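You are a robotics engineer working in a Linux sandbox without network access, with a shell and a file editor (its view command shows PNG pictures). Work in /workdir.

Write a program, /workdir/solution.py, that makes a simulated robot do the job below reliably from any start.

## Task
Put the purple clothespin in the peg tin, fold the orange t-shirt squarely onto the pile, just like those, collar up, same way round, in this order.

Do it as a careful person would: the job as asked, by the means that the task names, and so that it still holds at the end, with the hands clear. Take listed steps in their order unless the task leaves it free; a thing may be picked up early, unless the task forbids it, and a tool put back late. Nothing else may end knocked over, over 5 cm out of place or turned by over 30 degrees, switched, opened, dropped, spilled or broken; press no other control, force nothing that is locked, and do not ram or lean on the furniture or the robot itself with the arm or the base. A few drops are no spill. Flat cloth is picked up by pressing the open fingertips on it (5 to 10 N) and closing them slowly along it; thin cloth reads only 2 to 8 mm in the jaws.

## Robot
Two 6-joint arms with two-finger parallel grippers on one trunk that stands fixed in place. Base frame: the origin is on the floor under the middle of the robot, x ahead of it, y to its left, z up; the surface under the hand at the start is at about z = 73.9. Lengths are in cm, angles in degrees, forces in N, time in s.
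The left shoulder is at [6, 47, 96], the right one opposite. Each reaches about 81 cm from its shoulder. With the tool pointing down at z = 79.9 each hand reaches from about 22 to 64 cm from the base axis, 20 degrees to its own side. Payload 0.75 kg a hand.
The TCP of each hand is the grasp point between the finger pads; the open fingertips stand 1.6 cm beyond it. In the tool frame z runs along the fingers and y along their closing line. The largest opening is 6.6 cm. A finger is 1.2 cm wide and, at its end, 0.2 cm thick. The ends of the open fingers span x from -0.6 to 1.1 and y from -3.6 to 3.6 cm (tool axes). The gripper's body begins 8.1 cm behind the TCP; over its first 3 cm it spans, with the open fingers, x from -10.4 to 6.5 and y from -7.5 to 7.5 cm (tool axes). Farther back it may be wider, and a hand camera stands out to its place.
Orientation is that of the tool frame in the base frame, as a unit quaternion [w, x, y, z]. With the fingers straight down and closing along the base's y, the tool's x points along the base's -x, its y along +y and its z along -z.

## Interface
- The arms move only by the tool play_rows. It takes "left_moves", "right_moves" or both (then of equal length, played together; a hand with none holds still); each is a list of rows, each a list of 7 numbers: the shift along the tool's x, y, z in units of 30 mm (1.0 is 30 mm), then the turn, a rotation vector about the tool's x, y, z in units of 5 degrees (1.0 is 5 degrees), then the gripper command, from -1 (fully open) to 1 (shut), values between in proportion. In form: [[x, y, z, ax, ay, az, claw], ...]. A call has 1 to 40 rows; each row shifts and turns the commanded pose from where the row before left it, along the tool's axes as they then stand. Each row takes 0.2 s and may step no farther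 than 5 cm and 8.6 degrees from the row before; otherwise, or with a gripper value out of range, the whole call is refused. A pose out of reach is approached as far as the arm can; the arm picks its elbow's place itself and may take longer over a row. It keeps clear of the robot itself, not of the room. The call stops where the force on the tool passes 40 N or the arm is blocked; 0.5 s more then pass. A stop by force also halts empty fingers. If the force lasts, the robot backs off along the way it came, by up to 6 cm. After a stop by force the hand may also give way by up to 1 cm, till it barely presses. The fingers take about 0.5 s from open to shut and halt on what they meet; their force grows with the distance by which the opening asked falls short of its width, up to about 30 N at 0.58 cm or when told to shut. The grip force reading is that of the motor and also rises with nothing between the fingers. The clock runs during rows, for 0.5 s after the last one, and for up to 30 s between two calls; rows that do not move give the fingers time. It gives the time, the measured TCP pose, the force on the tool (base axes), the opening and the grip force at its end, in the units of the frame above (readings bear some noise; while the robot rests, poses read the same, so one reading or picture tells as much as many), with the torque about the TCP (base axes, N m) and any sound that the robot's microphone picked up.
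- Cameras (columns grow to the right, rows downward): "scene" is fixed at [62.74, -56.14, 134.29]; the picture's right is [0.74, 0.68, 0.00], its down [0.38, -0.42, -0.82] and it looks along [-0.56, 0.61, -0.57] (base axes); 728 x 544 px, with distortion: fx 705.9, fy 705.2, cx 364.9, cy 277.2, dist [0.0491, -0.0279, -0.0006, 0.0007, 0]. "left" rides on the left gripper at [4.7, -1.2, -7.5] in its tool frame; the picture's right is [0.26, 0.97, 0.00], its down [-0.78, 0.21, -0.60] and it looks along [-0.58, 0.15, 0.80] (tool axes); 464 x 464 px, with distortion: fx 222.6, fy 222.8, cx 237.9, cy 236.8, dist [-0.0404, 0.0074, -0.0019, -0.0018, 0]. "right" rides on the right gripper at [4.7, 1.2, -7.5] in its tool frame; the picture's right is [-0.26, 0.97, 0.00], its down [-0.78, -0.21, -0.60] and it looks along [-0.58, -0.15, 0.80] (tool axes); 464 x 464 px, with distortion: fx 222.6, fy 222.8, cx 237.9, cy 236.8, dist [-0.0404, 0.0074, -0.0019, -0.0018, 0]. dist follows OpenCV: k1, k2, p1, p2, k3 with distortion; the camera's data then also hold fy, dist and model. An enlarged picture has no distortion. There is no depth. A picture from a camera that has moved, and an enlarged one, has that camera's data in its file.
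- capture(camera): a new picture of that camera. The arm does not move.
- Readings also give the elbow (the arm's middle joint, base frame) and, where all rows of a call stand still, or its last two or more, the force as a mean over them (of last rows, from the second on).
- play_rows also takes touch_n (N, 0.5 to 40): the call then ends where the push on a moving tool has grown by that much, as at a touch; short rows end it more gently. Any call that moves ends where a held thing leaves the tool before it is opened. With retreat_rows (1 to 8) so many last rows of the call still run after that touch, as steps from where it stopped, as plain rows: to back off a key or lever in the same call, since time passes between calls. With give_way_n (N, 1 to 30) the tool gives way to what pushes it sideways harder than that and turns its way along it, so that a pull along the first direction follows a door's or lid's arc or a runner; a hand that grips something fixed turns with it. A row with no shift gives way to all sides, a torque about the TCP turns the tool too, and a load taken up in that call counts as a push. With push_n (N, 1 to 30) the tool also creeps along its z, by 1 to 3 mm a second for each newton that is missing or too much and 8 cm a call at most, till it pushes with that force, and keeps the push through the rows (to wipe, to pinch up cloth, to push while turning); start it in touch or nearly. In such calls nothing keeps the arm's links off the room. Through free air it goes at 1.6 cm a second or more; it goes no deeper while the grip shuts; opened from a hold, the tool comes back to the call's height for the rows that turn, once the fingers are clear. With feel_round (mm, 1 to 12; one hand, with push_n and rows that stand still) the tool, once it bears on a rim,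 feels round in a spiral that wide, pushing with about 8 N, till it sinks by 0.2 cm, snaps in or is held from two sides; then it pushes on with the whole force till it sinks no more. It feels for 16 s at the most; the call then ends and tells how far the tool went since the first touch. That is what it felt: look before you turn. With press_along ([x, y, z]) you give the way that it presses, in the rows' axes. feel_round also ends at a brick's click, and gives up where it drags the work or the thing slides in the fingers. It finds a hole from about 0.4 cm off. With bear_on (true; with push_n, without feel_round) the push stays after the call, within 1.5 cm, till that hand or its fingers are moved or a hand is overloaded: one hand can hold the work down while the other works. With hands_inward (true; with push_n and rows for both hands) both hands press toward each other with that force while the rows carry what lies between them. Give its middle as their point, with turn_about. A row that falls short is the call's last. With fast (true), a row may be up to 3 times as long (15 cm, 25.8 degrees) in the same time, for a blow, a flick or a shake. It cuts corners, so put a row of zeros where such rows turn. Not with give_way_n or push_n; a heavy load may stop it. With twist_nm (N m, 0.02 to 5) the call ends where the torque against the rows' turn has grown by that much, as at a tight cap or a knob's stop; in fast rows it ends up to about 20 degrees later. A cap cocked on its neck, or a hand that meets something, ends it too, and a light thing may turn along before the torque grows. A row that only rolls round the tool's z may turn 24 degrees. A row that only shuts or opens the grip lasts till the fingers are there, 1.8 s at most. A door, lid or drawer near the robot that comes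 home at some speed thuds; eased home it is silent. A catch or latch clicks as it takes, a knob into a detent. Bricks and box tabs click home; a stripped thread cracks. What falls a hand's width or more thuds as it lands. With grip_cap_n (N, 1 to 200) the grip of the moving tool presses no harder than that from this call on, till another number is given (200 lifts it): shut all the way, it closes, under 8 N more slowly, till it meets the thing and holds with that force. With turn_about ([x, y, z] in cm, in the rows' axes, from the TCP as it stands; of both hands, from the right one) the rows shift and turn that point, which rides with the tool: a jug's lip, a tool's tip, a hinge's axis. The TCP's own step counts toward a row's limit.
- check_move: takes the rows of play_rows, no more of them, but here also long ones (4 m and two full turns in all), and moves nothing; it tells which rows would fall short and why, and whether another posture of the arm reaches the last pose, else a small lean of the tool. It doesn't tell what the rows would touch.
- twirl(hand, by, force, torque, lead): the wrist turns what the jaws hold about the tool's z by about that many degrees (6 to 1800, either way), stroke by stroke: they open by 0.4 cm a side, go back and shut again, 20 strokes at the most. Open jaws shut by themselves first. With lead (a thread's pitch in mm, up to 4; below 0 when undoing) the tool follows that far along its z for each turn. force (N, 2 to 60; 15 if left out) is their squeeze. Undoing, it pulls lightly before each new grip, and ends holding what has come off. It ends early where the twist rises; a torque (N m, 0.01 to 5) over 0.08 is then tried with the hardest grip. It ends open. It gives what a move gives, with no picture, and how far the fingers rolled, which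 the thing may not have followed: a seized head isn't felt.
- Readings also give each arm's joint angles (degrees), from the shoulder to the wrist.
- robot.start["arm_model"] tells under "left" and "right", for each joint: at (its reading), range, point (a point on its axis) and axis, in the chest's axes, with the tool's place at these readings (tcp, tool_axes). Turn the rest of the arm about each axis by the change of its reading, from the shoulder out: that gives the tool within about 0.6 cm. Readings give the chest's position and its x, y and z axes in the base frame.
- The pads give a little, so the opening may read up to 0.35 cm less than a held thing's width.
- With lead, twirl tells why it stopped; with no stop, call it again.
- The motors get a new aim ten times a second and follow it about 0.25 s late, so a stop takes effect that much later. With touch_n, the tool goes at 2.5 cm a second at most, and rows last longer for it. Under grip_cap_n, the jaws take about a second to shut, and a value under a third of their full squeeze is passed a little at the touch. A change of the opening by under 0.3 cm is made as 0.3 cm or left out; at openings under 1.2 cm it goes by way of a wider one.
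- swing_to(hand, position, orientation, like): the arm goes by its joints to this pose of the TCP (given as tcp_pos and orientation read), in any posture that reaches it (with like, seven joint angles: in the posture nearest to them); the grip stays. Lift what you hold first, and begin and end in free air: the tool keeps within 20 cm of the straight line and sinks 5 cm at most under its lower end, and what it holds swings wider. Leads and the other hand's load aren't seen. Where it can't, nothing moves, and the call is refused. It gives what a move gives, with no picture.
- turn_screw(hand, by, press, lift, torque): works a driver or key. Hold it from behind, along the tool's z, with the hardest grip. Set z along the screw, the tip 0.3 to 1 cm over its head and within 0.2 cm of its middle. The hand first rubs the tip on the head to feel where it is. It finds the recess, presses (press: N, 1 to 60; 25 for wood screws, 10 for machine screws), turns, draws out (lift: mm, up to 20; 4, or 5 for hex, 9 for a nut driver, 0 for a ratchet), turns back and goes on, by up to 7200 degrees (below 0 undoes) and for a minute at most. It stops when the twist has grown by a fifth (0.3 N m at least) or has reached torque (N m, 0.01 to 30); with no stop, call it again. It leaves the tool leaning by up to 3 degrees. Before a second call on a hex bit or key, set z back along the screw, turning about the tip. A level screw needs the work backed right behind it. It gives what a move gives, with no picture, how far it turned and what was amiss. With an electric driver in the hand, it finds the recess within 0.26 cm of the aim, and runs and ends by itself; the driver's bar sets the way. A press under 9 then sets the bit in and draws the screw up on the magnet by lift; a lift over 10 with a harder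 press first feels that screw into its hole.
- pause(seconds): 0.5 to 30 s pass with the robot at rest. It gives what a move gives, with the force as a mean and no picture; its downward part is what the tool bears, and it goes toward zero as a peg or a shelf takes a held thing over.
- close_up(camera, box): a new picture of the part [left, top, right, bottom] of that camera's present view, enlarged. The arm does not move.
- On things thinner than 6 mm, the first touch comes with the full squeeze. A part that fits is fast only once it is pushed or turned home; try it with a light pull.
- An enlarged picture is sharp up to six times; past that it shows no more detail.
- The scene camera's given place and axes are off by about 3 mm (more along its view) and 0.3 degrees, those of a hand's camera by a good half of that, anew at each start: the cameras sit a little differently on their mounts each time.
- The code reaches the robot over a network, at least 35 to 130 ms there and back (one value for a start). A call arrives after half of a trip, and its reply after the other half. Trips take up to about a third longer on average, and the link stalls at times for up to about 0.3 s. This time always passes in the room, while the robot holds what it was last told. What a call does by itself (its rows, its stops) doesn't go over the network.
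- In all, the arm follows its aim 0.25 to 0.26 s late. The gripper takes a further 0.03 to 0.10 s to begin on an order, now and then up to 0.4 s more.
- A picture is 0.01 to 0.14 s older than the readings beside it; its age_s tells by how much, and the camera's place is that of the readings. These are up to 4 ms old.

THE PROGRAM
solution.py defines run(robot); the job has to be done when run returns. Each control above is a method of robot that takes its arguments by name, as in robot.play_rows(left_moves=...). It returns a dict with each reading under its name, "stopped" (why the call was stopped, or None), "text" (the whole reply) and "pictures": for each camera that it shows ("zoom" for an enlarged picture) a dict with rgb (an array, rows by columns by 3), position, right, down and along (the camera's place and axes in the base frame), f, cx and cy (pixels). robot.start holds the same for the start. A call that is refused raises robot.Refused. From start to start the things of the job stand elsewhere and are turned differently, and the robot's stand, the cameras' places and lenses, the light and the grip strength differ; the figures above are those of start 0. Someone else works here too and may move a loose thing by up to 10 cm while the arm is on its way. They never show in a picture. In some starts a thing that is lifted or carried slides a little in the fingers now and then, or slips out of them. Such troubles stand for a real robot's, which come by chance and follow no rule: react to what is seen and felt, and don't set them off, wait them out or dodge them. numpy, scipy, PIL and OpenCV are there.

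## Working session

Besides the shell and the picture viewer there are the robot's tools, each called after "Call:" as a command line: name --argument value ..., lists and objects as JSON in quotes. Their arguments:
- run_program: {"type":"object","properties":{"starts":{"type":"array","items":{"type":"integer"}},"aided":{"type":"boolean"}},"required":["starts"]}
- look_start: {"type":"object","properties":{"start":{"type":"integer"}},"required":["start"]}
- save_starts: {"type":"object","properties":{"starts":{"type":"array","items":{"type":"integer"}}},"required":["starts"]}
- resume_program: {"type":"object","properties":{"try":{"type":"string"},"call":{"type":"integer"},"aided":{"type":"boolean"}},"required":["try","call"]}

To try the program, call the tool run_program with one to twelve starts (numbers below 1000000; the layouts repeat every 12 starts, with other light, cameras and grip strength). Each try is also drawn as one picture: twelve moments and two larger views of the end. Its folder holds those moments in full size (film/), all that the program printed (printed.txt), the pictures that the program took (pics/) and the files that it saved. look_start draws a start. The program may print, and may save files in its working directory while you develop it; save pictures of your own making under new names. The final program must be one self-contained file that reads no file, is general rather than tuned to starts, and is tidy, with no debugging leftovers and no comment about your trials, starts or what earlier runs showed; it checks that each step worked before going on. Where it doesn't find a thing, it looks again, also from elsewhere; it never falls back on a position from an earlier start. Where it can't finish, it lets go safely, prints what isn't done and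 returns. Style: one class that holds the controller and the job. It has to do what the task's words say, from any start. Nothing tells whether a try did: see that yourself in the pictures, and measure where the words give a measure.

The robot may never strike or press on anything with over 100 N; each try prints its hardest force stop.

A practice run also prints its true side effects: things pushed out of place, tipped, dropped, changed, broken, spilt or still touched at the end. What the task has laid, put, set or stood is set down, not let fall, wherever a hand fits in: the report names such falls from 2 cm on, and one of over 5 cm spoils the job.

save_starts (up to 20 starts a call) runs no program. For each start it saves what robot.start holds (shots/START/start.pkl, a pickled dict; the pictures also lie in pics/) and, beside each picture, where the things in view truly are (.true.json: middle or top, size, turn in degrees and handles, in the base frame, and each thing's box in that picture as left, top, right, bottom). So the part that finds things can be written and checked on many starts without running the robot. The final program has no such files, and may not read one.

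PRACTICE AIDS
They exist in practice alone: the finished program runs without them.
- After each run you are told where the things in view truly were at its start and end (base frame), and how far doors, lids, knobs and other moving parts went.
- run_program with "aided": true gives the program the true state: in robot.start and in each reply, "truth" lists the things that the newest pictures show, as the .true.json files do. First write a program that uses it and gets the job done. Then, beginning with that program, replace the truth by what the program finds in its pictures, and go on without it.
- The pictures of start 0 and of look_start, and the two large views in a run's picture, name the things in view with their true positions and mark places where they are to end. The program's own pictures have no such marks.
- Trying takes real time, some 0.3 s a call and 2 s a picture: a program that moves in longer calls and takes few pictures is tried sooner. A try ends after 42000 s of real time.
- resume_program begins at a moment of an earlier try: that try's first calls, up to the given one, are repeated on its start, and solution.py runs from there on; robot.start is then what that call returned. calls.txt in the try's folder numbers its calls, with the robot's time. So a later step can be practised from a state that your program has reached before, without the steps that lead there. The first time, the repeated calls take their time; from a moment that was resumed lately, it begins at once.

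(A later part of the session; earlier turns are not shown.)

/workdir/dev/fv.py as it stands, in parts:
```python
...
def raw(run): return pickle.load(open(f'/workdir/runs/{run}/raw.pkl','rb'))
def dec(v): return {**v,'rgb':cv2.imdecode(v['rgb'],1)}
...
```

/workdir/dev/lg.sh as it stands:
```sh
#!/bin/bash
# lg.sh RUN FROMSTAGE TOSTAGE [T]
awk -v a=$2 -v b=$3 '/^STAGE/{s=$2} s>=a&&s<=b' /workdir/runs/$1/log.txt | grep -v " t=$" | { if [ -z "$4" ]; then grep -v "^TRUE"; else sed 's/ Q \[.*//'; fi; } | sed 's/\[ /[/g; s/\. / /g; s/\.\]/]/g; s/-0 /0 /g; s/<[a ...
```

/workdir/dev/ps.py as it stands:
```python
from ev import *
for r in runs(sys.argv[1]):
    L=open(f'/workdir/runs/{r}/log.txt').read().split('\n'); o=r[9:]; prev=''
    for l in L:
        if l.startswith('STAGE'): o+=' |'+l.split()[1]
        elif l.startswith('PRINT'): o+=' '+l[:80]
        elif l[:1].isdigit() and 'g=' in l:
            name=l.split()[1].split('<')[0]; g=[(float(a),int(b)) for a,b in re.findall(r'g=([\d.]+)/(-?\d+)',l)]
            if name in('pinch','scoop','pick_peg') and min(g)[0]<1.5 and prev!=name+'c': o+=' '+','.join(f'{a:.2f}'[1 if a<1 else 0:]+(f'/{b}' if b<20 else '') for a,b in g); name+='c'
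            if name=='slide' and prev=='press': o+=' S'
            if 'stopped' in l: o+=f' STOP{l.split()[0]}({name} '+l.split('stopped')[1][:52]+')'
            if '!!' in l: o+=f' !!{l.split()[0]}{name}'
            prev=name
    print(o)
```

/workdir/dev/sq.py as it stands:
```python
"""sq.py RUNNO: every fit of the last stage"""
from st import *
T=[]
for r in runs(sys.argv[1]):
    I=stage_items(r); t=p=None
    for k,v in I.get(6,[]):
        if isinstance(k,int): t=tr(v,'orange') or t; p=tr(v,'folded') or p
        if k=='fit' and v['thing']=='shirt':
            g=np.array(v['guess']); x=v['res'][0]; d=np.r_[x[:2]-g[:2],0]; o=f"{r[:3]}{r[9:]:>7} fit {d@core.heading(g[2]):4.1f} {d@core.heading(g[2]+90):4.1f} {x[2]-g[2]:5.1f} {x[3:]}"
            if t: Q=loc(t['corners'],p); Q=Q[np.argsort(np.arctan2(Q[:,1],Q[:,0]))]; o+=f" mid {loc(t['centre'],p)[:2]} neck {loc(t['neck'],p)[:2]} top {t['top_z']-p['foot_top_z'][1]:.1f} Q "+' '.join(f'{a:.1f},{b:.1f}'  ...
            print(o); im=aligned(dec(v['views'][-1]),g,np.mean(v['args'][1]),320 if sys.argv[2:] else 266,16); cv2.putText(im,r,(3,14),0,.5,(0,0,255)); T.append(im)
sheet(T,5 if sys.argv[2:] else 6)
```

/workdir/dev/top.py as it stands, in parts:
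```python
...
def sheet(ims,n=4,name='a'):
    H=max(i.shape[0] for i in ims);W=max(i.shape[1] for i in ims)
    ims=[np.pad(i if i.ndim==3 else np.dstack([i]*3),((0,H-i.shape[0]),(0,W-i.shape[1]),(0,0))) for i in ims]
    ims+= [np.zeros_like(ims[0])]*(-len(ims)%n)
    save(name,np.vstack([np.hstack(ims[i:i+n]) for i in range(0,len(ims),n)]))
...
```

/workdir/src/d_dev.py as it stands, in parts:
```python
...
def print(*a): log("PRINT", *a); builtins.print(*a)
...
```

Call:
run_program --starts '[360000,371005,48002,593007,61204,725009,83406,940015,15608,270009,39610,410003]' --aided true

```text
start 360000: the program ran to its end; ended at 275 s after 214 calls; force stops 0; side effects: none; picture: runs/047_start360000/film.png
truly, at the start (base frame, cm): purple clothespin middle [25.2, 35.2, 74.8], turned -132.0 degrees; peg tin top [24.5, -24.8, 74.8], turned -178.0 degrees; orange t-shirt middle [44.4, 4.2, 74.6], its own corners (two of the hem, then the upper outer ends) [[22.8, -14.5, 74.5], [19.8, 18.6, 74.6], [53.5, 30.3, 74.6], [58.1, -19.9, 74.7]], the middle of its top edge [64.6, 6.0, 74.5], 100% lying open; peg tin middle [24.5, -24.8, 76.4], turned -88.0 degrees; clothespin jaw middle [24.6, 35.6, 74.8], turned to -0.0 degrees (shut 0.0, open 14.0); folded child t-shirt middle [48.1, -40.1, 77.5], turned -72.0 degrees; folded child t-shirt middle [47.9, -39.2, 75.4], turned -75.0 degrees
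truly, at the end (base frame, cm): purple clothespin middle [24.2, -25.2, 75.2], turned 175.0 degrees; peg tin top [24.5, -24.8, 74.8], turned -178.0 degrees; orange t-shirt middle [46.7, -41.0, 79.8], its own corners (two of the hem, then the upper outer ends) [[53.5, -38.8, 80.0], [54.3, -42.2, 79.4], [50.8, -36.2, 79.6], [53.4, -45.7, 80.7]], the middle of its top edge [57.9, -39.9, 78.7], 26% lying open; folded child t-shirt middle [48.1, -40.1, 77.5], turned -72.0 degrees; folded child t-shirt middle [47.9, -39.2, 75.4], turned -75.0 degrees; peg tin middle [24.5, -24.8, 76.4], turned -88.0 degrees; clothespin jaw middle [24.2, -24.4, 75.2], turned to -0.0 degrees (shut 0.0, open 14.0); rag carton middle [66.4, -64.2, 80.4], turned -80.0 degrees
truly, parts that move: clothespin jaw turns from 0 (shut) to 14 (open) degrees: -0 at the start, -0 to -0 on the way, -0 at the end

start 371005: the program ran to its end; ended at 237 s after 231 calls; force stops 0; side effects: none; picture: runs/047_start371005/film.png
truly, at the start (base frame, cm): purple clothespin middle [29.1, 24.8, 73.7], turned 60.0 degrees; peg tin top [26.7, -49.7, 73.6], turned -179.0 degrees; orange t-shirt middle [46.8, -11.0, 73.4], its own corners (two of the hem, then the upper outer ends) [[22.4, -25.9, 73.4], [24.9, 7.3, 73.4], [60.1, 13.3, 73.5], [56.4, -37.1, 73.5]], the middle of its top edge [67.0, -12.5, 73.3], 100% lying open; peg tin middle [26.7, -49.7, 75.2], turned -89.0 degrees; folded child t-shirt middle [50.0, -51.2, 76.3], turned -111.0 degrees; folded child t-shirt middle [49.9, -50.8, 74.2], turned -113.0 degrees; clothespin jaw middle [29.9, 24.5, 73.7], turned to -0.0 degrees (shut 0.0, open 14.0)
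truly, at the end (base frame, cm): purple clothespin middle [26.9, -49.4, 74.1], turned -179.0 degrees; peg tin top [26.7, -49.7, 73.6], turned -179.0 degrees; orange t-shirt middle [45.5, -4.0, 73.6], its own corners (two of the hem, then the upper outer ends) [[24.6, -11.5, 74.8], [20.6, 5.7, 73.4], [53.7, 18.4, 73.7], [57.5, -0.1, 74.2]], the middle of its top edge [65.5, -4.1, 73.3], 77% lying open; clothespin jaw middle [26.8, -48.6, 74.1], turned to -0.0 degrees (shut 0.0, open 14.0); peg tin middle [26.7, -49.7, 75.2], turned -89.0 degrees; folded child t-shirt middle [50.0, -51.2, 76.3], turned -111.0 degrees; folded child t-shirt middle [49.9, -50.8, 74.2], turned -113.0 degrees
truly, parts that move: clothespin jaw turns from 0 (shut) to 14 (open) degrees: -0 at the start, -0 to -0 on the way, -0 at the end
Stopped because a side of the t-shirt does not lie folded in. Not done: folding in its second side; folding it in half; turning it the pile's way round; laying it on the pile; making it smooth and square there

start 48002: the program ran to its end; ended at 284 s after 208 calls; force stops 0; side effects: none; picture: runs/047_start48002/film.png
truly, at the start (base frame, cm): purple clothespin middle [38.0, 25.7, 75.2], turned -161.0 degrees; peg tin top [33.8, -42.2, 75.2], turned 170.0 degrees; orange t-shirt middle [47.2, -10.3, 75.0], its own corners (two of the hem, then the upper outer ends) [[22.8, -25.1, 74.9], [25.5, 8.1, 75.0], [60.6, 13.9, 75.1], [56.6, -36.4, 75.0]], the middle of its top edge [67.4, -12.0, 74.9], 100% lying open; peg tin middle [33.8, -42.2, 76.8], turned -100.0 degrees; clothespin jaw middle [37.7, 26.4, 75.2], turned to -0.0 degrees (shut 0.0, open 14.0); folded child t-shirt middle [55.9, -51.4, 77.9], turned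 -122.0 degrees
truly, at the end (base frame, cm): purple clothespin middle [33.7, -42.1, 75.6], turned -179.0 degrees; peg tin top [33.8, -42.2, 75.2], turned 170.0 degrees; orange t-shirt middle [54.8, -50.6, 80.2], its own corners (two of the hem, then the upper outer ends) [[60.7, -54.0, 79.6], [59.7, -56.7, 80.1], [62.4, -48.8, 80.2], [57.7, -58.6, 81.5]], the middle of its top edge [64.8, -56.3, 79.6], 26% lying open; folded child t-shirt middle [55.9, -51.4, 77.9], turned -122.0 degrees; folded child t-shirt middle [55.8, -50.5, 75.7], turned -125.0 degrees; peg tin middle [33.8, -42.2, 76.8], turned -100.0 degrees; clothespin jaw middle [33.6, -41.3, 75.6], turned to -0.0 degrees (shut 0.0, open 14.0); rag carton middle [60.1, -81.5, 80.7], turned -90.0 degrees; mending carton middle [71.9, 45.9, 80.7], turned -100.0 degrees
truly, parts that move: clothespin jaw turns from 0 (shut) to 14 (open) degrees: -0 at the start, -0 to -0 on the way, -0 at the end

start 593007: the program ran to its end; ended at 274 s after 208 calls; force stops 0; side effects: none; picture: runs/047_start593007/film.png
truly, at the start (base frame, cm): purple clothespin middle [31.1, 38.0, 74.6], turned 16.0 degrees; peg tin top [30.7, -22.7, 74.5], turned 176.0 degrees; orange t-shirt middle [48.1, 8.2, 74.3], its own corners (two of the hem, then the upper outer ends) [[25.9, -9.7, 74.3], [24.0, 23.5, 74.3], [58.1, 34.1, 74.4], [61.0, -16.3, 74.4]], the middle of its top edge [68.3, 9.4, 74.3], 100% lying open; peg tin middle [30.7, -22.7, 76.1], turned -94.0 degrees; clothespin jaw middle [31.4, 37.2, 74.6], turned to -0.0 degrees (shut 0.0, open 14.0); folded child t-shirt middle [56.1, -36.2, 77.2], turned -74.0 degrees; folded child t-shirt middle [56.0, -35.3, 75.1], turned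 -76.0 degrees
truly, at the end (base frame, cm): purple clothespin middle [30.6, -22.5, 75.0], turned 0.0 degrees; peg tin top [30.7, -22.7, 74.5], turned 176.0 degrees; orange t-shirt middle [55.7, -36.7, 79.6], its own corners (two of the hem, then the upper outer ends) [[61.9, -33.6, 79.2], [62.6, -37.4, 79.1], [57.6, -34.6, 79.6], [61.7, -40.5, 80.7]], the middle of its top edge [67.1, -35.8, 78.6], 26% lying open; folded child t-shirt middle [56.1, -36.2, 77.2], turned -74.0 degrees; folded child t-shirt middle [56.0, -35.3, 75.1], turned -76.0 degrees; rag carton middle [70.5, -61.6, 80.1], turned -82.0 degrees; clothespin jaw middle [30.7, -23.3, 75.0], turned to -0.0 degrees (shut 0.0, open 14.0); peg tin middle [30.7, -22.7, 76.1], turned -94.0 degrees
truly, parts that move: clothespin jaw turns from 0 (shut) to 14 (open) degrees: -0 at the start, -0 to -0 on the way, -0 at the end

start 61204: the program ran to its end; ended at 282 s after 214 calls; force stops 0; side effects: none; picture: runs/047_start61204/film.png
truly, at the start (base frame, cm): purple clothespin middle [37.2, 35.0, 75.3], turned -107.0 degrees; peg tin top [27.3, -31.2, 75.3], turned -174.0 degrees; orange t-shirt middle [44.5, -4.2, 75.1], its own corners (two of the hem, then the upper outer ends) [[21.8, -21.6, 75.0], [20.8, 11.7, 75.1], [55.1, 21.4, 75.1], [56.7, -29.0, 75.1]], the middle of its top edge [64.7, -3.5, 75.0], 100% lying open; clothespin jaw middle [36.4, 35.2, 75.3], turned to -0.0 degrees (shut 0.0, open 14.0); peg tin middle [27.3, -31.2, 76.8], turned -84.0 degrees
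truly, at the end (base frame, cm): purple clothespin middle [27.1, -31.1, 75.7], turned -4.0 degrees; peg tin top [27.3, -31.2, 75.3], turned -174.0 degrees; orange t-shirt middle [47.4, -44.9, 80.2], its own corners (two of the hem, then the upper outer ends) [[53.9, -40.7, 80.3], [55.6, -46.3, 79.9], [48.2, -43.2, 79.5], [52.6, -49.0, 81.1]], the middle of its top edge [58.9, -43.1, 79.2], 27% lying open; folded child t-shirt middle [49.1, -44.4, 78.0], turned -74.0 degrees; folded child t-shirt middle [48.9, -43.5, 75.8], turned -77.0 degrees; peg tin middle [27.3, -31.2, 76.8], turned -84.0 degrees; clothespin jaw middle [27.1, -31.9, 75.7], turned to -0.0 degrees (shut 0.0, open 14.0); rag carton middle [66.6, -72.2, 80.8], turned -83.0 degrees; mending carton middle [62.5, 55.8, 80.8], turned -93.0 degrees
truly, parts that move: clothespin jaw turns from 0 (shut) to 14 (open) degrees: -0 at the start, -0 to -0 on the way, -0 at the end

start 725009: the program ran to its end; ended at 254 s after 194 calls; force stops 0; side effects: none; picture: runs/047_start725009/film.png
truly, at the start (base frame, cm): purple clothespin middle [26.3, 36.7, 73.9], turned -52.0 degrees; peg tin top [33.4, -22.3, 73.8], turned -174.0 degrees; orange t-shirt middle [49.7, 8.4, 73.6], its own corners (two of the hem, then the upper outer ends) [[28.3, -10.5, 73.6], [25.0, 22.7, 73.6], [58.6, 34.6, 73.7], [63.6, -15.6, 73.7]], the middle of its top edge [69.8, 10.4, 73.6], 100% lying open; clothespin jaw middle [25.8, 36.1, 73.9], turned to -0.0 degrees (shut 0.0, open 14.0); peg tin middle [33.4, -22.3, 75.4], turned -84.0 degrees
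truly, at the end (base frame, cm): purple clothespin middle [33.1, -21.9, 74.3], turned 0.0 degrees; peg tin top [33.4, -22.3, 73.8], turned -174.0 degrees; orange t-shirt middle [55.7, -27.4, 78.9], its own corners (two of the hem, then the upper outer ends) [[61.6, -24.5, 78.4], [62.1, -27.9, 78.4], [58.6, -21.2, 78.4], [61.6, -32.7, 79.6]], the middle of its top edge [66.8, -27.0, 77.8], 26% lying open; folded child t-shirt middle [56.5, -28.3, 76.5], turned -86.0 degrees; folded child t-shirt middle [56.4, -28.1, 74.4], turned -88.0 degrees; peg tin middle [33.4, -22.3, 75.4], turned -84.0 degrees; clothespin jaw middle [33.2, -22.7, 74.3], turned to -0.0 degrees (shut 0.0, open 14.0); rag carton middle [76.1, -58.6, 79.4], turned -79.0 degrees
truly, parts that move: clothespin jaw turns from 0 (shut) to 14 (open) degrees: -0 at the start, -0 to 1.1 on the way, -0 at the end

start 83406: the program ran to its end; ended at 250 s after 201 calls; force stops 0; side effects: none; picture: runs/047_start83406/film.png
truly, at the start (base frame, cm): purple clothespin middle [44.2, 34.0, 74.8], turned -143.0 degrees; peg tin top [24.6, -33.2, 74.8], turned 168.0 degrees; orange t-shirt middle [45.9, 3.0, 74.6], its own corners (two of the hem, then the upper outer ends) [[23.6, -14.9, 74.5], [21.8, 18.4, 74.6], [56.0, 28.8, 74.6], [58.7, -21.6, 74.6]], the middle of its top edge [66.1, 4.1, 74.5], 100% lying open; clothespin jaw middle [43.6, 34.6, 74.8], turned to -0.0 degrees (shut 0.0, open 14.0); peg tin middle [24.6, -33.2, 76.3], turned -102.0 degrees; folded child t-shirt middle [53.0, -40.2, 77.5], turned -66.0 degrees; folded child t-shirt middle [52.7, -40.0, 75.3], turned -68.0 degrees
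truly, at the end (base frame, cm): purple clothespin middle [23.7, -32.7, 75.2], turned -177.0 degrees; peg tin top [24.6, -33.2, 74.8], turned 168.0 degrees; orange t-shirt middle [52.8, -39.7, 79.7], its own corners (two of the hem, then the upper outer ends) [[58.0, -33.3, 79.3], [59.9, -39.6, 79.5], [55.2, -34.6, 79.4], [59.9, -39.8, 80.1]], the middle of its top edge [64.0, -35.6, 78.3], 30% lying open; folded child t-shirt middle [53.0, -40.2, 77.5], turned -66.0 degrees; folded child t-shirt middle [52.7, -40.0, 75.3], turned -68.0 degrees; rag carton middle [62.4, -66.3, 80.3], turned -84.0 degrees; peg tin middle [24.6, -33.2, 76.3], turned -102.0 degrees; clothespin jaw middle [23.6, -31.9, 75.2], turned to -0.0 degrees (shut 0.0, open 14.0); mending carton middle [61.0, 61.7, 80.3], turned -94.0 degrees
truly, parts that move: clothespin jaw turns from 0 (shut) to 14 (open) degrees: -0 at the start, -0 to -0 on the way, -0 at the end

start 940015: the program ran to its end; ended at 258 s after 200 calls; force stops 0; side effects: none; picture: runs/047_start940015/film.png
truly, at the start (base frame, cm): purple clothespin middle [34.4, 32.3, 74.7], turned 114.0 degrees; peg tin top [26.0, -37.4, 74.7], turned 167.0 degrees; orange t-shirt middle [43.0, 0.4, 74.5], its own corners (two of the hem, then the upper outer ends) [[19.7, -16.0, 74.4], [20.1, 17.3, 74.5], [54.8, 25.5, 74.5], [54.2, -25.0, 74.5]], the middle of its top edge [63.3, 0.2, 74.4], 100% lying open; clothespin jaw middle [35.1, 32.8, 74.7], turned to -0.0 degrees (shut 0.0, open 14.0); peg tin middle [26.0, -37.4, 76.3], turned -103.0 degrees; folded child t-shirt middle [48.7, -42.5, 77.4], turned -93.0 degrees; folded child t-shirt middle [48.5, -42.4, 75.2], turned -95.0 degrees
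truly, at the end (base frame, cm): purple clothespin middle [25.9, -36.9, 75.1], turned -176.0 degrees; peg tin top [26.0, -37.4, 74.7], turned 167.0 degrees; orange t-shirt middle [48.5, -43.1, 79.7], its own corners (two of the hem, then the upper outer ends) [[56.6, -41.5, 79.8], [55.1, -44.8, 79.2], [49.6, -41.4, 79.2], [53.4, -48.8, 80.4]], the middle of its top edge [59.3, -43.5, 78.6], 26% lying open; folded child t-shirt middle [48.7, -42.5, 77.4], turned -93.0 degrees; folded child t-shirt middle [48.5, -42.4, 75.2], turned -95.0 degrees; peg tin middle [26.0, -37.4, 76.3], turned -103.0 degrees; clothespin jaw middle [25.7, -36.1, 75.1], turned to -0.0 degrees (shut 0.0, open 14.0); rag carton middle [63.3, -71.3, 80.2], turned -85.0 degrees; mending carton middle [63.0, 56.7, 80.2], turned -95.0 degrees
truly, parts that move: clothespin jaw turns from 0 (shut) to 14 (open) degrees: -0 at the start, -0 to -0 on the way, -0 at the end

start 15608: the program ran to its end; ended at 289 s after 228 calls; force stops 0; side effects: none; picture: runs/047_start15608/film.png
truly, at the start (base frame, cm): purple clothespin middle [28.4, 46.8, 75.1], turned -62.0 degrees; peg tin top [30.3, -25.0, 75.0], turned 168.0 degrees; orange t-shirt middle [50.4, 11.2, 74.8], its own corners (two of the hem, then the upper outer ends) [[29.0, -7.8, 74.8], [25.6, 25.3, 74.8], [59.2, 37.4, 74.9], [64.3, -12.8, 74.9]], the middle of its top edge [70.5, 13.2, 74.8], 100% lying open; clothespin jaw middle [27.7, 46.4, 75.1], turned to -0.0 degrees (shut 0.0, open 14.0); peg tin middle [30.3, -25.0, 76.6], turned -102.0 degrees
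truly, at the end (base frame, cm): purple clothespin middle [29.8, -24.9, 75.5], turned 3.0 degrees; peg tin top [30.3, -25.7, 75.0], turned 168.0 degrees; orange t-shirt middle [52.8, -35.8, 80.0], its own corners (two of the hem, then the upper outer ends) [[61.6, -33.2, 79.8], [60.1, -37.3, 80.0], [53.8, -35.6, 79.2], [56.7, -40.5, 80.3]], the middle of its top edge [64.7, -35.2, 78.9], 28% lying open; folded child t-shirt middle [55.0, -36.7, 77.7], turned -98.0 degrees; folded child t-shirt middle [54.9, -36.9, 75.6], turned -100.0 degrees; peg tin middle [30.3, -25.7, 76.6], turned -102.0 degrees; clothespin jaw middle [29.9, -25.7, 75.5], turned to -0.0 degrees (shut 0.0, open 14.0); rag carton middle [66.6, -62.3, 80.6], turned -84.0 degrees
truly, parts that move: clothespin jaw turns from 0 (shut) to 14 (open) degrees: -0 at the start, -0 to -0 on the way, -0 at the end

start 270009: the program ran to its end; ended at 263 s after 208 calls; force stops 0; side effects: none; picture: runs/047_start270009/film.png
truly, at the start (base frame, cm): purple clothespin middle [38.7, 24.7, 74.7], turned -160.0 degrees; peg tin top [31.1, -35.0, 74.7], turned -177.0 degrees; orange t-shirt middle [43.0, -3.7, 74.5], its own corners (two of the hem, then the upper outer ends) [[21.6, -22.5, 74.4], [18.4, 10.6, 74.4], [52.0, 22.5, 74.5], [56.9, -27.7, 74.5]], the middle of its top edge [63.2, -1.7, 74.4], 100% lying open; peg tin middle [31.1, -35.0, 76.2], turned -87.0 degrees; folded child t-shirt middle [54.0, -44.1, 77.3], turned -100.0 degrees; clothespin jaw middle [38.3, 25.4, 74.7], turned to -0.0 degrees (shut 0.0, open 14.0); folded child t-shirt middle [53.8, -43.8, 75.2], turned -103.0 degrees
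truly, at the end (base frame, cm): purple clothespin middle [31.1, -34.9, 75.1], turned 176.0 degrees; orange t-shirt middle [51.2, -44.6, 79.8], its own corners (two of the hem, then the upper outer ends) [[58.3, -42.0, 79.3], [56.9, -48.2, 79.3], [55.0, -42.0, 79.5], [55.9, -49.9, 80.0]], the middle of its top edge [62.7, -46.1, 78.6], 27% lying open; folded child t-shirt middle [54.0, -44.1, 77.3], turned -100.0 degrees; folded child t-shirt middle [53.8, -43.8, 75.2], turned -103.0 degrees; peg tin middle [31.1, -35.0, 76.2], turned -87.0 degrees; clothespin jaw middle [31.1, -34.1, 75.1], turned to -0.0 degrees (shut 0.0, open 14.0); mending carton middle [55.5, 57.1, 80.2], turned -89.0 degrees; rag carton middle [69.4, -70.1, 80.2], turned -79.0 degrees
truly, parts that move: clothespin jaw turns from 0 (shut) to 14 (open) degrees: -0 at the start, -0 to -0 on the way, -0 at the end
Stopped because the t-shirt does not lie square on the pile. Not done: making it smooth and square there

start 39610: the program ran to its end; ended at 138 s after 129 calls; force stops 0; side effects: none; picture: runs/047_start39610/film.png
truly, at the start (base frame, cm): purple clothespin middle [29.4, 30.2, 75.5], turned 17.0 degrees; peg tin top [32.8, -28.8, 75.4], turned -163.0 degrees; orange t-shirt middle [49.9, 10.9, 75.2], its own corners (two of the hem, then the upper outer ends) [[26.8, -5.9, 75.2], [26.6, 27.4, 75.2], [61.1, 36.2, 75.3], [61.5, -14.3, 75.3]], the middle of its top edge [70.1, 11.0, 75.2], 100% lying open; peg tin middle [32.8, -28.8, 77.0], turned -73.0 degrees; clothespin jaw middle [29.7, 29.5, 75.5], turned to -0.0 degrees (shut 0.0, open 14.0); folded child t-shirt middle [57.8, -32.6, 78.1], turned -80.0 degrees; folded child t-shirt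 middle [57.7, -31.7, 76.0], turned -83.0 degrees
truly, at the end (base frame, cm): purple clothespin middle [32.6, -27.7, 75.9], turned 9.0 degrees; peg tin top [32.8, -28.8, 75.4], turned -163.0 degrees; orange t-shirt middle [46.6, 14.5, 75.4], its own corners (two of the hem, then the upper outer ends) [[24.7, 11.2, 76.8], [22.8, 25.8, 75.2], [57.4, 36.2, 75.2], [58.2, 18.6, 76.8]], the middle of its top edge [66.3, 11.0, 75.2], 74% lying open; peg tin middle [32.8, -28.8, 77.0], turned -73.0 degrees; clothespin jaw middle [32.8, -28.5, 75.9], turned to -0.0 degrees (shut 0.0, open 14.0); folded child t-shirt middle [57.8, -32.6, 78.1], turned -80.0 degrees; folded child t-shirt middle [57.7, -31.7, 76.0], turned -83.0 degrees
truly, parts that move: clothespin jaw turns from 0 (shut) to 14 (open) degrees: -0 at the start, -0 to 2.3 on the way, -0 at the end
Stopped because a side of the t-shirt does not lie folded in. Not done: folding in the t-shirt's first side; folding in its second side; folding it in half; turning it the pile's way round; laying it on the pile; making it smooth and square there

start 410003: the program ran to its end; ended at 269 s after 198 calls; force stops 0; side effects: none; picture: runs/047_start410003/film.png
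truly, at the start (base frame, cm): purple clothespin middle [52.8, 24.0, 74.1], turned 88.0 degrees; peg tin top [33.3, -41.8, 74.1], turned 179.0 degrees; orange t-shirt middle [50.6, -12.0, 73.9], its own corners (two of the hem, then the upper outer ends) [[26.6, -27.5, 73.8], [28.3, 5.8, 73.9], [63.4, 12.6, 73.9], [60.7, -37.8, 73.9]], the middle of its top edge [70.8, -13.1, 73.8], 100% lying open; clothespin jaw middle [53.6, 24.1, 74.1], turned to -0.0 degrees (shut 0.0, open 14.0); peg tin middle [33.3, -41.8, 75.7], turned -91.0 degrees
truly, at the end (base frame, cm): purple clothespin middle [32.9, -41.9, 74.5], turned -178.0 degrees; peg tin top [33.3, -41.8, 74.1], turned 179.0 degrees; orange t-shirt middle [54.4, -55.4, 79.1], its own corners (two of the hem, then the upper outer ends) [[61.0, -52.2, 79.3], [59.7, -55.0, 78.6], [55.1, -55.4, 78.7], [60.5, -59.6, 79.9]], the middle of its top edge [65.8, -54.1, 78.0], 27% lying open; folded child t-shirt middle [54.3, -55.1, 76.8], turned -87.0 degrees; folded child t-shirt middle [54.3, -54.3, 74.6], turned -90.0 degrees; peg tin middle [33.3, -41.8, 75.7], turned -91.0 degrees; clothespin jaw middle [32.8, -41.1, 74.5], turned to -0.0 degrees (shut 0.0, open 14.0); rag carton middle [64.2, -83.2, 79.6], turned -90.0 degrees
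truly, parts that move: clothespin jaw turns from 0 (shut) to 14 (open) degrees: -0 at the start, -0 to -0 on the way, -0 at the end
```

```bash
cd /workdir/dev && python3 ps.py 047 | cut -c1-200; python3 sq.py 047
```

```text
15608 |0 1.23/12 1.29/14 |1 .00/17,.21 .22 |2 .24,.41 |3 .17,.29 !!146pinchc |4 .35 |5 .90 |6 .41
39610 |0 1.23/13 1.26/14 |1 .14,.24 STOP83(pinch  in row 4 (left hand): the held thing left the tool;) .32 PRINT Stopped because a side of the t-shirt does not lie folded in. Not done: fo
48002 |0 1.19/13 1.22/12 |1 .20,.14 |2 .22,.18 |3 .29,.29 |4 .41 |5 .94 |6 .40
61204 |0 1.26/11 1.26/12 |1 .18,.18 |2 .21,.21 |3 .21,.33/10 |4 .30 |5 !!180look_down .90 |6 .33
83406 |0 1.20/13 1.20/13 |1 .22,.17 |2 .17,.22 |3 .26,.24 |4 .34 |5 .74/9 |6
270009 |0 1.18/13 1.25/12 |1 .21,.20 |2 .17,.20 |3 .24,.15 !!153pinchc |4 .43/7 |5 !!190look_down .95 |6 PRINT Stopped because the t-shirt does not lie square on the pile. Not done: mak
360000 |0 1.20/15 1.20/14 |1 .23,.23 |2 .20,.21 |3 .25,.22 |4 .45 |5 .99 |6 .38
371005 |0 1.22/13 1.22/13 |1 .22,.22 |2 .18,.00/18 !!131press !!137press !!142press !!143press .00/17 !!145pinchc !!151press .00/17 !!153pinchc .22,.00/18 !!176press !!177press .00/18 !!179pinchc !!18
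410003 |0 1.20/12 1.20/12 |1 .21,.18 |2 .18,.51/5 |3 .27,.27 |4 .30 |5 .84 |6
593007 |0 1.26/11 1.26/11 |1 .24,.18 |2 .21,.24 |3 .33,.39/12 |4 .33 |5 .96 |6 .33
725009 |0 1.30/14 1.26/10 |1 .22,.19 |2 .22,.50/7 |3 .26,.13 !!142pinchc |4 .45 |5 .80 |6
940015 |0 1.22/16 1.22/12 |1 .21,.23 |2 .21,.37/12 |3 .23,.30 |4 .32 |5 .99 |6
047  15608 fit -0.0  0.3   8.6 [20.8 18.8] mid [-0.6  0.3] neck [10.8  3.2] top 3.3 Q -9.3,-9.8 10.9,-6.5 7.8,11.8 -12.0,7.7
047  15608 fit -1.5  0.8   6.7 [20.8 18.5] mid [-2.3  0.6] neck [9.4 2.8] top 3.1 Q -12.0,-8.3 9.9,-6.7 6.8,11.5 -13.3,8.2
047  48002 fit  0.2 -0.4   6.0 [19.6 16.7] mid [-0.1 -0.3] neck [10.5  0.9] top 3.6 Q -9.2,-8.9 9.3,-6.7 9.5,10.1 -10.7,7.3
047  48002 fit -0.9  0.2   2.1 [19.9 16.5] mid [-1.4  0.1] neck [10.1  0.6] top 3.9 Q -11.4,-7.5 8.5,-7.0 8.9,9.8 -11.6,8.4
047  61204 fit  0.5  0.8 -11.1 [20.  17.8] mid [-0.3  0.6] neck [11.  -1.9] top 3.6 Q -10.1,-6.6 9.2,-10.0 11.7,5.8 -8.4,11.7
047  61204 fit -1.1  0.0  -4.7 [20.3 17.8] mid [-1.8 -0. ] neck [ 9.8 -1.5] top 3.6 Q -11.4,-8.2 8.5,-9.6 9.5,6.4 -11.1,9.5
047  83406 fit  0.3  0.4  -0.3 [19.7 18.5] mid [0.  0.5] neck [11.9 -0.3] top 3.6 Q -9.6,-8.4 9.8,-9.9 10.7,10.3 -10.3,9.3
047 270009 fit -1.6 -0.9   2.8 [19.  18.4] mid [-2.7 -1. ] neck [ 8.9 -0.5] top 4.6 Q -8.1,-10.1 8.1,-10.2 7.4,9.1 -13.6,6.7
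047 360000 fit  0.4 -0.2 -12.1 [19.9 17.2] mid [-0.1 -0.3] neck [10.8 -3.4] top 3.4 Q -10.6,-6.5 8.4,-11.4 12.0,5.9 -8.2,10.4
047 360000 fit -1.1 -0.5  -7.8 [20.3 17. ] mid [-1.6 -0.4] neck [ 9.4 -2.8] top 3.6 Q -12.0,-7.5 7.2,-11.0 10.1,6.6 -10.7,9.5
047 410003 fit  0.5 -0.4   3.7 [20.1 17.3] mid [ 0.1 -0.3] neck [11.5  0.4] top 4.0 Q -9.3,-9.5 9.8,-8.3 10.6,9.7 -10.9,7.9
047 593007 fit  1.0 -0.3  -7.3 [19.5 17.4] mid [ 0.7 -0.2] neck [11.3 -2.6] top 3.7 Q -8.0,-7.0 10.0,-10.4 12.5,6.7 -8.7,9.5
047 593007 fit -0.3 -0.5  -6.3 [20.3 16.7] mid [-0.5 -0.4] neck [10.7 -2.6] top 3.7 Q -9.3,-7.2 8.8,-10.6 11.2,6.5 -10.2,8.7
047 725009 fit  0.2  0.8   1.2 [20.  17.3] mid [-0.7  1. ] neck [10.4  0.6] top 3.7 Q -8.2,-7.3 9.9,-5.8 9.6,10.1 -11.3,8.7
047 940015 fit -0.0 -0.5  -2.3 [19.4 17. ] mid [-0.2 -0.6] neck [10.6 -0.4] top 3.8 Q -10.3,-8.3 10.9,-9.1 10.2,8.6 -9.5,7.8
```

View /workdir/pics/a.png

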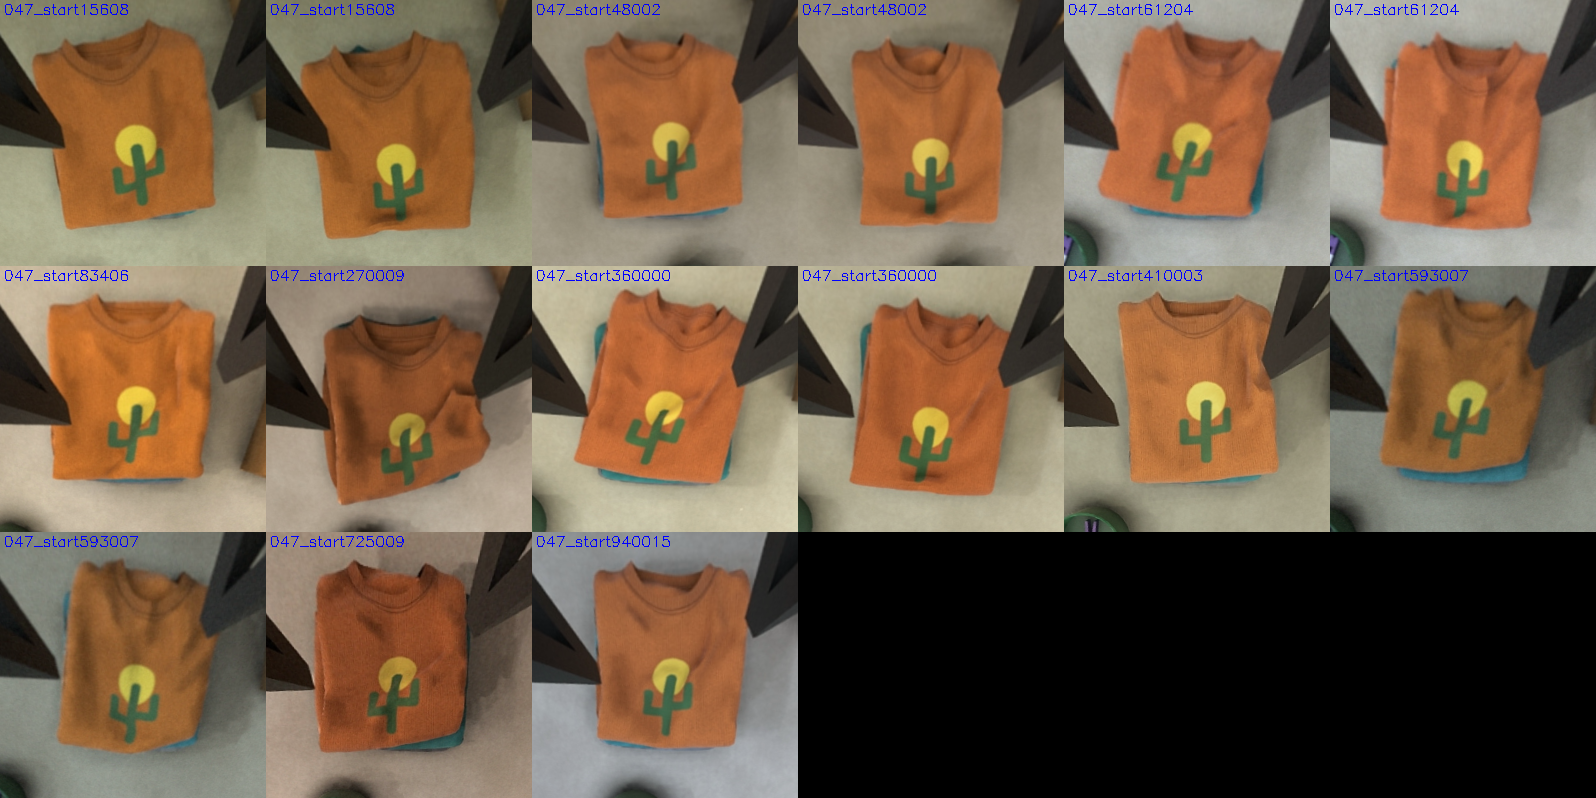

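```bash
cd /workdir/dev && ./lg.sh 047_start39610 1 1 | tail -n +6 | cut -c1-190 | grep -v "rise\|survey"
```

```text
FIT pile [57.1 -32.8 10.6 20.9 18.3] cov 0.96 out 0.00 guess [57 -32.8 12.1]
FIT shirt [26 10.8 0.6] cov 1.00 out 0.00 guess [25.9 10.7 0 ]
73 pinch t=71.3 | l [28.1 -4.9 79.3] d=[0.1 -0.1 0.8] l=8 F=[0 0 1] g=5.98/0 | r [60 -12.6 78.6] d=[-0.3 0.6 0.1] l=18 F=[-2 -1 1] g=5.95/0
LM [-0.2 -1.3]
LM [0.2 -1 ]
76 pinch t=72.6 | l [28.3 -5.5 76.6] d=[0.1 0.4 -0.3] l=7 F=[-1 6 0] g=3.29/0 | r [59.7 -14.1 75.8] d=[-0.4 0.3 -1.3] l=17 F=[3 3 -2] g=3.25/0
77 settle t=73.4 | l [28.3 -5.9 76.6] d=[0.2 0.2 -0.4] l=7 F=[-1 1 0] g=3.29/0 | r [59.8 -14.4 75.9] d=[-0.7 0.3 -0.4] l=17 F=[-2 -1 -1] g=3.25/0
78 press t=74.9 | l [28.2 -6.2 75.4] d=[0.1 0 -1.6] l=6 F=[1 0 1] g=3.29/0 | r [60.2 -14.3 75.6] d=[-0.3 0.5 -0.8] l=18 F=[-5 -2 3] g=3.25/0
79 press t=76.1 | l [28.2 -6.3 75.1] d=[0.3 0 0.3] l=6 F=[0 2 6] g=3.25/0 | r [60.3 -14.2 75.5] d=[-0.3 0.5 0.6] l=18 F=[-7 -5 6] g=3.25/0
LM [0.2 0 ]
LM [0.1 -0.1]
82 pinch t=77.9 | l [28.2 -6.5 75.1] d=[0.4 -0.2 0.5] l=6 F=[2 0 8] g=0.14/33 | r [60.7 -14 75.6] d=[0 0.7 0.6] l=18 F=[-4 -3 7] g=0.24/32
83 pinch t=79.8 stopped in row 4 (left hand): the held thing left the tool; the commanded pose is now the measured one | l [28.2 -6.2 76.5] d=[0 0.3 -1 ] l=7 F=[-1 3 0] g=0.0/23 | r [60.5 -1
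84 pinch t=81.1 | l [28.1 -5.5 78.4] d=[-0.2 -0.3 0.2] l=7 F=[-1 2 1] g=5.95/0
LM [0.4 -0.4]
86 pinch t=82.4 | l [28.5 -5.7 76.2] d=[-0.2 -0.2 -0.5] l=6 F=[1 -4 0] g=3.74/0
87 press t=84.0 | l [28.6 -5.8 75.3] d=[-0.1 -0.3 -1.4] l=6 F=[-2 2 0] g=3.74/0
88 press t=85.1 | l [28.6 -6 75.1] d=[-0.1 -0.5 0.4] l=6 F=[-4 6 8] g=3.71/0
LM [0 -0.3]
90 pinch t=86.3 | l [28.7 -6 75.1] d=[0 -0.5 0.5] l=6 F=[-2 5 6] g=0.32/33
91 pinch t=87.7 | l [28.5 -5.7 75.6] d=[-0.2 0.4 -1.9] l=7 F=[1 -3 0] g=0.32/33
92 lay_side_over t=91.5 | l [26.6 -20.6 84.4] d=[0.4 0.2 1.5] l=34 F=[-1 1 1] g=0.32/33 | r [57.3 -28.7 87.1] d=[-0.3 0.1 -0.7] l=14 F=[4 3 -1] g=0.21/33
93 settle t=92.3 | l [26.3 -21 83.2] d=[0.4 0 0.3] l=34 F=[1 0 1] g=0.32/33 | r [57.1 -28.7 87.2] d=[-0.7 0 -1.1] l=13 F=[0 0 -2] g=0.21/33
94 carry t=96.2 | l [26 -12.7 76.6] d=[-0.2 -0.5 0.2] l=12 F=[-1 1 2] g=0.32/33 | r [58 -5.4 77.8] d=[0.4 -0.4 1.1] l=24 F=[-2 -2 1] g=0.21/33
95 settle t=97.0 | l [26 -12.2 75.6] d=[-0.4 -0.5 -0.6] l=12 F=[2 -6 3] g=0.32/33 | r [57.7 -4.9 77.2] d=[0.5 -0.2 0.6] l=25 F=[0 0 1] g=0.21/33
96 settle t=97.7 | l [26.1 -11.8 75.6] d=[-0.5 -0.1 -1.3] l=11 F=[2 -6 0] g=0.32/33 | r [57.7 -4.9 76.7] d=[0.6 -0.1 0.1] l=25 F=[2 0 0] g=0.21/33
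97 let_go t=104.9 | l [26.1 -8.5 79.3] d=[-0.4 0 -0.9] l=11 F=[1 -4 0] g=1.29/0 | r [57.2 -2.5 78.5] d=[0.1 -0.9 -2.1] l=26 F=[0 -1 -1] g=1.33/0
FIT shirt [22.8 -10 1.9 -1 4.3 9 ] cov 1.00 out 0.00 guess [24 -9 0]
FIT shirt [23.8 -10 1.8] cov 0.56 out 0.00 guess [26 10.8 0.6]
103 drag t=111.6 | l [47.1 3.7 78.5] d=[-0.1 -0.1 1.5] l=6 F=[1 0 1] g=1.29/0
104 press t=113.1 | l [47.1 3.7 77 ] d=[-0.1 -0.1 -1.3] l=6 F=[0 -1 1] g=1.29/0
105 press t=114.3 | l [47.1 3.7 76.2] d=[-0.1 -0.1 -0.3] l=6 F=[0 -1 1] g=1.29/0
106 press t=115.4 | l [47.1 3.7 75.4] d=[-0.1 -0.1 -0.3] l=6 F=[0 1 2] g=1.29/0
107 press t=116.6 | l [47.1 3.7 75.3] d=[-0.1 -0.1 0.5] l=6 F=[-2 2 7] g=1.29/0
108 drag t=120.7 | l [47.1 23.9 75.4] d=[-0.3 -1.3 0.5] l=7 F=[3 -4 5] g=1.29/0
FIT shirt [23.5 9.4 3.7] cov 0.62 out 0.00 guess [24 10 1.8]
114 pinch t=127.2 | l [26.3 -6.1 79.8] d=[0 0 1.3] l=5 F=[-1 3 1] g=5.98/0 | r [58.9 -12.4 79.4] d=[-0.1 0.3 0.9] l=18 F=[0 0 1] g=5.98/0
LM [2.3 3.5] NOMATCH
LM [2.4 -3.5] NOMATCH
FIT shirt [29 -13.9 1.1 -1 8.3 9.3] cov 0.26 out 0.22 guess [24 -9 0]
FIT shirt [23.5 9.5 3.7] cov 0.62 out 0.00 guess [23.5 9.4 3.7]
122 pinch t=134.6 | l [26.2 -6.2 79.6] d=[-0.1 -0.1 1.2] l=5 F=[0 0 1] g=5.98/0 | r [58.6 -12.5 79.2] d=[-0.4 0.2 0.6] l=17 F=[-5 -2 1] g=5.98/0
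LM [2 3.5] NOMATCH
LM [2.3 -3.5] NOMATCH
FIT shirt [29.3 -13.9 1 -1 8.3 9.3] cov 0.26 out 0.23 guess [24 -9 0]
FIT shirt [23.4 9.5 3.7] cov 0.62 out 0.00 guess [23.5 9.5 3.7]
PRINT Stopped because a side of the t-shirt does not lie folded in Not done: folding in the t-shirt's first side; folding in its second side; folding it in half; turning it the pile's way ro
```

```bash
cd /workdir/dev && ./lg.sh 047_start371005 1 1 T | tail -9 | cut -c1-220; ./lg.sh 047_start371005 2 2 | head -36 | sed 's/| l [^|]*|/|/' | cut -c1-200
```

```text
107 settle t=117.3 | l [25.8 -12.1 73.8] d=[-0.8 -0.2 -1.3] l=11 F=[2 -5 0] g=0.18/23 | r [57.8 -5.1 75.5] d=[0.3 -0.2 0.6] l=26 F=[-1 -1 1] g=0.18/23
TRUE orange t-shirt mid [45.2, -6.1, 73.6] own [[23.8 -12.6 74.3] [21 5.3 73.4] [54.9 16.7 73.4] [58.8 -5.1 75.3]] neck [65.3, -7.9, 73.3] top 76.9
108 settle t=118.1 | l [26.3 -11.6 74.2] d=[-0.7 0.3 -1.2] l=10 F=[-1 1 -1] g=0.18/23 | r [57.7 -5 75.2] d=[0.4 -0.2 0.3] l=26 F=[1 0 2] g=0.18/23
TRUE orange t-shirt mid [45.3, -6.0, 73.6] own [[24.3 -12.2 74.6] [21 5.3 73.4] [54.9 16.7 73.4] [58.7 -5.1 75 ]] neck [65.3, -7.9, 73.3] top 76.5
109 let_go t=120.7 | l [26.4 -8.8 78.6] d=[-0.6 -0.1 -0.1] l=11 F=[1 -4 -1] g=1.29/0 | r [57 -2.6 76.4] d=[-0.2 -1.1 -2.6] l=27 F=[0 -1 -2] g=1.29/0
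TRUE orange t-shirt mid [45.2, -6.0, 73.6] own [[23.9 -11.8 74.8] [21 5.3 73.4] [54.9 16.7 73.4] [57.9 -2.9 74.2]] neck [65.3, -7.9, 73.3] top 75.2
110 rise t=121.6 | l [26.3 -8.6 82 ] d=[-0.7 0.2 -0.5] l=10 F=[0 0 -1] g=1.29/0 | r [57.1 -2.5 82 ] d=[-0.2 -1 -0.4] l=27 F=[2 1 -1] g=1.29/0
111 survey t=124.2 | l [36.8 18.4 99 ] d=[-0.2 -0.6 0.6] l=1 F=[2 -2 1] g=6.59/0 | r [36.8 -18.7 100 ] d=[-0.2 0.3 1.5] l=1 F=[2 2 0] g=6.55/0
FIT shirt [22.5 -10.9 5.2 -1 7.4 9.6] cov 1.00 out 0.00 guess [24 -9 0]
STAGE 2 fold_second_side call 114 table 73.47 squint [2.7 -2.6 0.7] [-2.8 1.2 -0.6] w=808
115 pinch t=127.4 | r [23 4.7 77.3] d=[0.1 -0.2 0.6] l=11 F=[0 0 1] g=5.96/0
LM [0.1 0.6]
LM [-0.7 0.2]
118 pinch t=128.8 | r [22.8 4.5 75.1] d=[0.6 -0.7 -0.1] l=12 F=[-2 -5 2] g=3.26/0
119 settle t=129.6 | r [22 5.1 75 ] d=[0.4 -0.7 -0.2] l=12 F=[-1 -4 1] g=3.26/0
120 press t=131.1 | r [22.1 5.5 74.3] d=[0.5 -0.3 -0.9] l=11 F=[1 0 5] g=3.26/0
121 press t=132.3 | l [54.1 17.2 73.6] d=[-0.8 -0.8 0.4] l=18 F=[-8 4 9] g=3.33/1
LM [-0.3 0.1]
LM [-0.1 0.1]
124 pinch t=134.6 | r [22.2 5.5 74.2] d=[0.8 -0.3 0.3] l=11 F=[1 -3 7] g=0.0/18
125 pinch t=135.9 | r [22.2 4.6 74.6] d=[0 -0.9 -1.9] l=13 F=[2 5 -2] g=0.0/19
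126 pinch t=137.3 | r [22 4 78.5] d=[-0.2 -0.3 1.2] l=11 F=[1 1 0] g=6.03/0
LM [-0.1 0.1]
128 pinch t=138.6 | r [22 4.1 76.1] d=[0 -0.4 0.3] l=11 F=[0 0 1] g=3.85/0
129 settle t=139.4 | r [22.1 4.2 75.8] d=[0 -0.6 0 ] l=11 F=[-2 -5 0] g=3.85/0
130 press t=141.0 | r [22.1 4.2 74.4] d=[0 -0.6 -1.5] l=12 F=[-1 -4 2] g=3.85/0
131 press t=141.9 | r [22.2 4.4 74.3] d=[0.1 -0.4 0.5] l=11 F=[0 -4 4] g=3.85/0 !! rightrm can: row 2 (row 2: the arm would meet the robot's body; short by 0.0 cm and
LM [0 0.5]
133 pinch t=142.7 | r [22 3.9 74.7] d=[0 -1.1 -1.1] l=13 F=[-1 -1 -2] g=3.85/0
134 settle t=143.5 | r [22.4 5.3 75.9] d=[0.3 -0.7 0.6] l=11 F=[-2 -6 2] g=3.85/0
135 settle t=144.3 | r [22 4.7 74.6] d=[0.2 -1.1 -1.1] l=13 F=[2 6 -2] g=3.85/0
136 press t=145.8 | r [22.1 5.1 74.4] d=[0.3 -0.6 -0.8] l=11 F=[0 1 1] g=3.85/0
137 press t=147.0 | r [22.2 5.2 74.3] d=[0.4 -0.5 0.5] l=11 F=[-1 -5 5] g=3.85/0 !! rightrm can: row 3 (row 3: the arm would meet the robot's body; short by 0.0 cm and
LM [0 -0.5]
139 pinch t=147.8 | r [22.1 3.7 74.7] d=[0 -0.8 -1.1] l=12 F=[3 6 -2] g=3.85/0
140 settle t=148.6 | r [22.3 4.5 75.9] d=[0.2 -0.8 0.6] l=11 F=[-1 -5 0] g=3.85/0
141 press t=150.1 | r [22.3 4.4 74.5] d=[0.3 -0.8 -1.2] l=12 F=[-2 -5 0] g=3.85/0
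142 press t=151.3 | r [22.3 4.6 74 ] d=[0.3 -0.7 0.2] l=11 F=[0 -4 2] g=3.85/0 !! rightrm can: row 3 (row 3: the arm would meet the robot's body; short by 0.0 cm and
143 press t=152.0 | r [22.3 4.6 74 ] d=[0.3 -0.7 0.6] l=11 F=[0 -5 3] g=3.85/0 !! rightrm can: row 1 (row 1: the arm would meet the robot's body; short by 0.0 cm and
LM [0.1 0 ]
145 pinch t=153.2 | r [22.3 4.6 74 ] d=[0.3 -0.6 0.6] l=11 F=[-1 -5 3] g=0.0/17 !! rightrm can: row 2 (row 2: the arm would meet the robot's body; short by 0.0 cm and
146 pinch t=154.6 | r [22.3 3.8 75.4] d=[-0.1 -0.8 -1 ] l=12 F=[2 6 -2] g=0.0/16
147 pinch t=156.0 | r [22.2 3.7 78 ] d=[0 -0.2 0.9] l=11 F=[0 1 1] g=5.96/0
LM [0 0]
149 pinch t=157.3 | r [22.2 3.7 75.7] d=[-0.1 -0.2 0.2] l=11 F=[1 0 1] g=4.25/0
```

```bash
cd /workdir/dev && python3 - <<'E'
from ev import *
T=[]
for r,ns in (('047_start371005',(112,113,117,123)),('047_start39610',(89,100,101,102))):
    W=dict((k,v) for k,v in raw(r) if isinstance(k,int))
    for n in ns:
        im=cv2.resize(dec(W[n]['pic'])['rgb'],(400,400)); cv2.putText(im,f'{r} {n}',(3,14),0,.5,(0,0,255)); T.append(im)
    if '371' in r: print([l for l in W[131]['text'].split('\n') if 'reach' in l])
sheet(T,4)
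E
./lg.sh 047_start39610 1 1 T | grep -A12 "^91 " | cut -c1-150 | grep TRUE
```

```text
["right hand out of reach, approached as far as the arm can: row 2 (row 2: the arm would meet the robot's body; short by 0.0 cm and 0.0 degrees)"]
TRUE orange t-shirt mid [49.4, 9.1, 75.2] own [[27.2 -5.2 75.8] [25.6 24.4 75.2] [59.8 34.7 75.2] [61.7 -14.2 75.9]] neck [69.7, 9.8, 75.2] top 77.1
TRUE orange t-shirt mid [46.6, -8.8, 76.9] own [[25.3 -20.1 84 ] [22.9 6.5 75.3] [57.2 16.2 75.2] [58.8 -28.8 86.9]] neck [66.6, -8.8, 75.2] top 87.9
TRUE orange t-shirt mid [46.5, -8.8, 76.8] own [[25 -20.5 82.8] [22.9 6.5 75.3] [57.2 16.2 75.2] [58.6 -28.9 87 ]] neck [66.6, -8.8, 75.2] top 88.0
TRUE orange t-shirt mid [46.6, -5.7, 75.5] own [[24.7 -12.2 76.6] [22.8 6.2 75.3] [57.2 16.2 75.2] [59.5 -5.2 77.9]] neck [66.6, -8.8, 75.2] top 78.7
TRUE orange t-shirt mid [46.6, -5.6, 75.5] own [[24.6 -11.7 75.6] [22.9 6.1 75.3] [57.2 16.2 75.2] [59.2 -4.8 77.3]] neck [66.6, -8.8, 75.2] top 78.1
TRUE orange t-shirt mid [46.6, -5.6, 75.5] own [[24.7 -11.3 75.7] [22.9 6.1 75.3] [57.2 16.2 75.2] [59.1 -4.8 76.8]] neck [66.6, -8.8, 75.2] top 77.6
```

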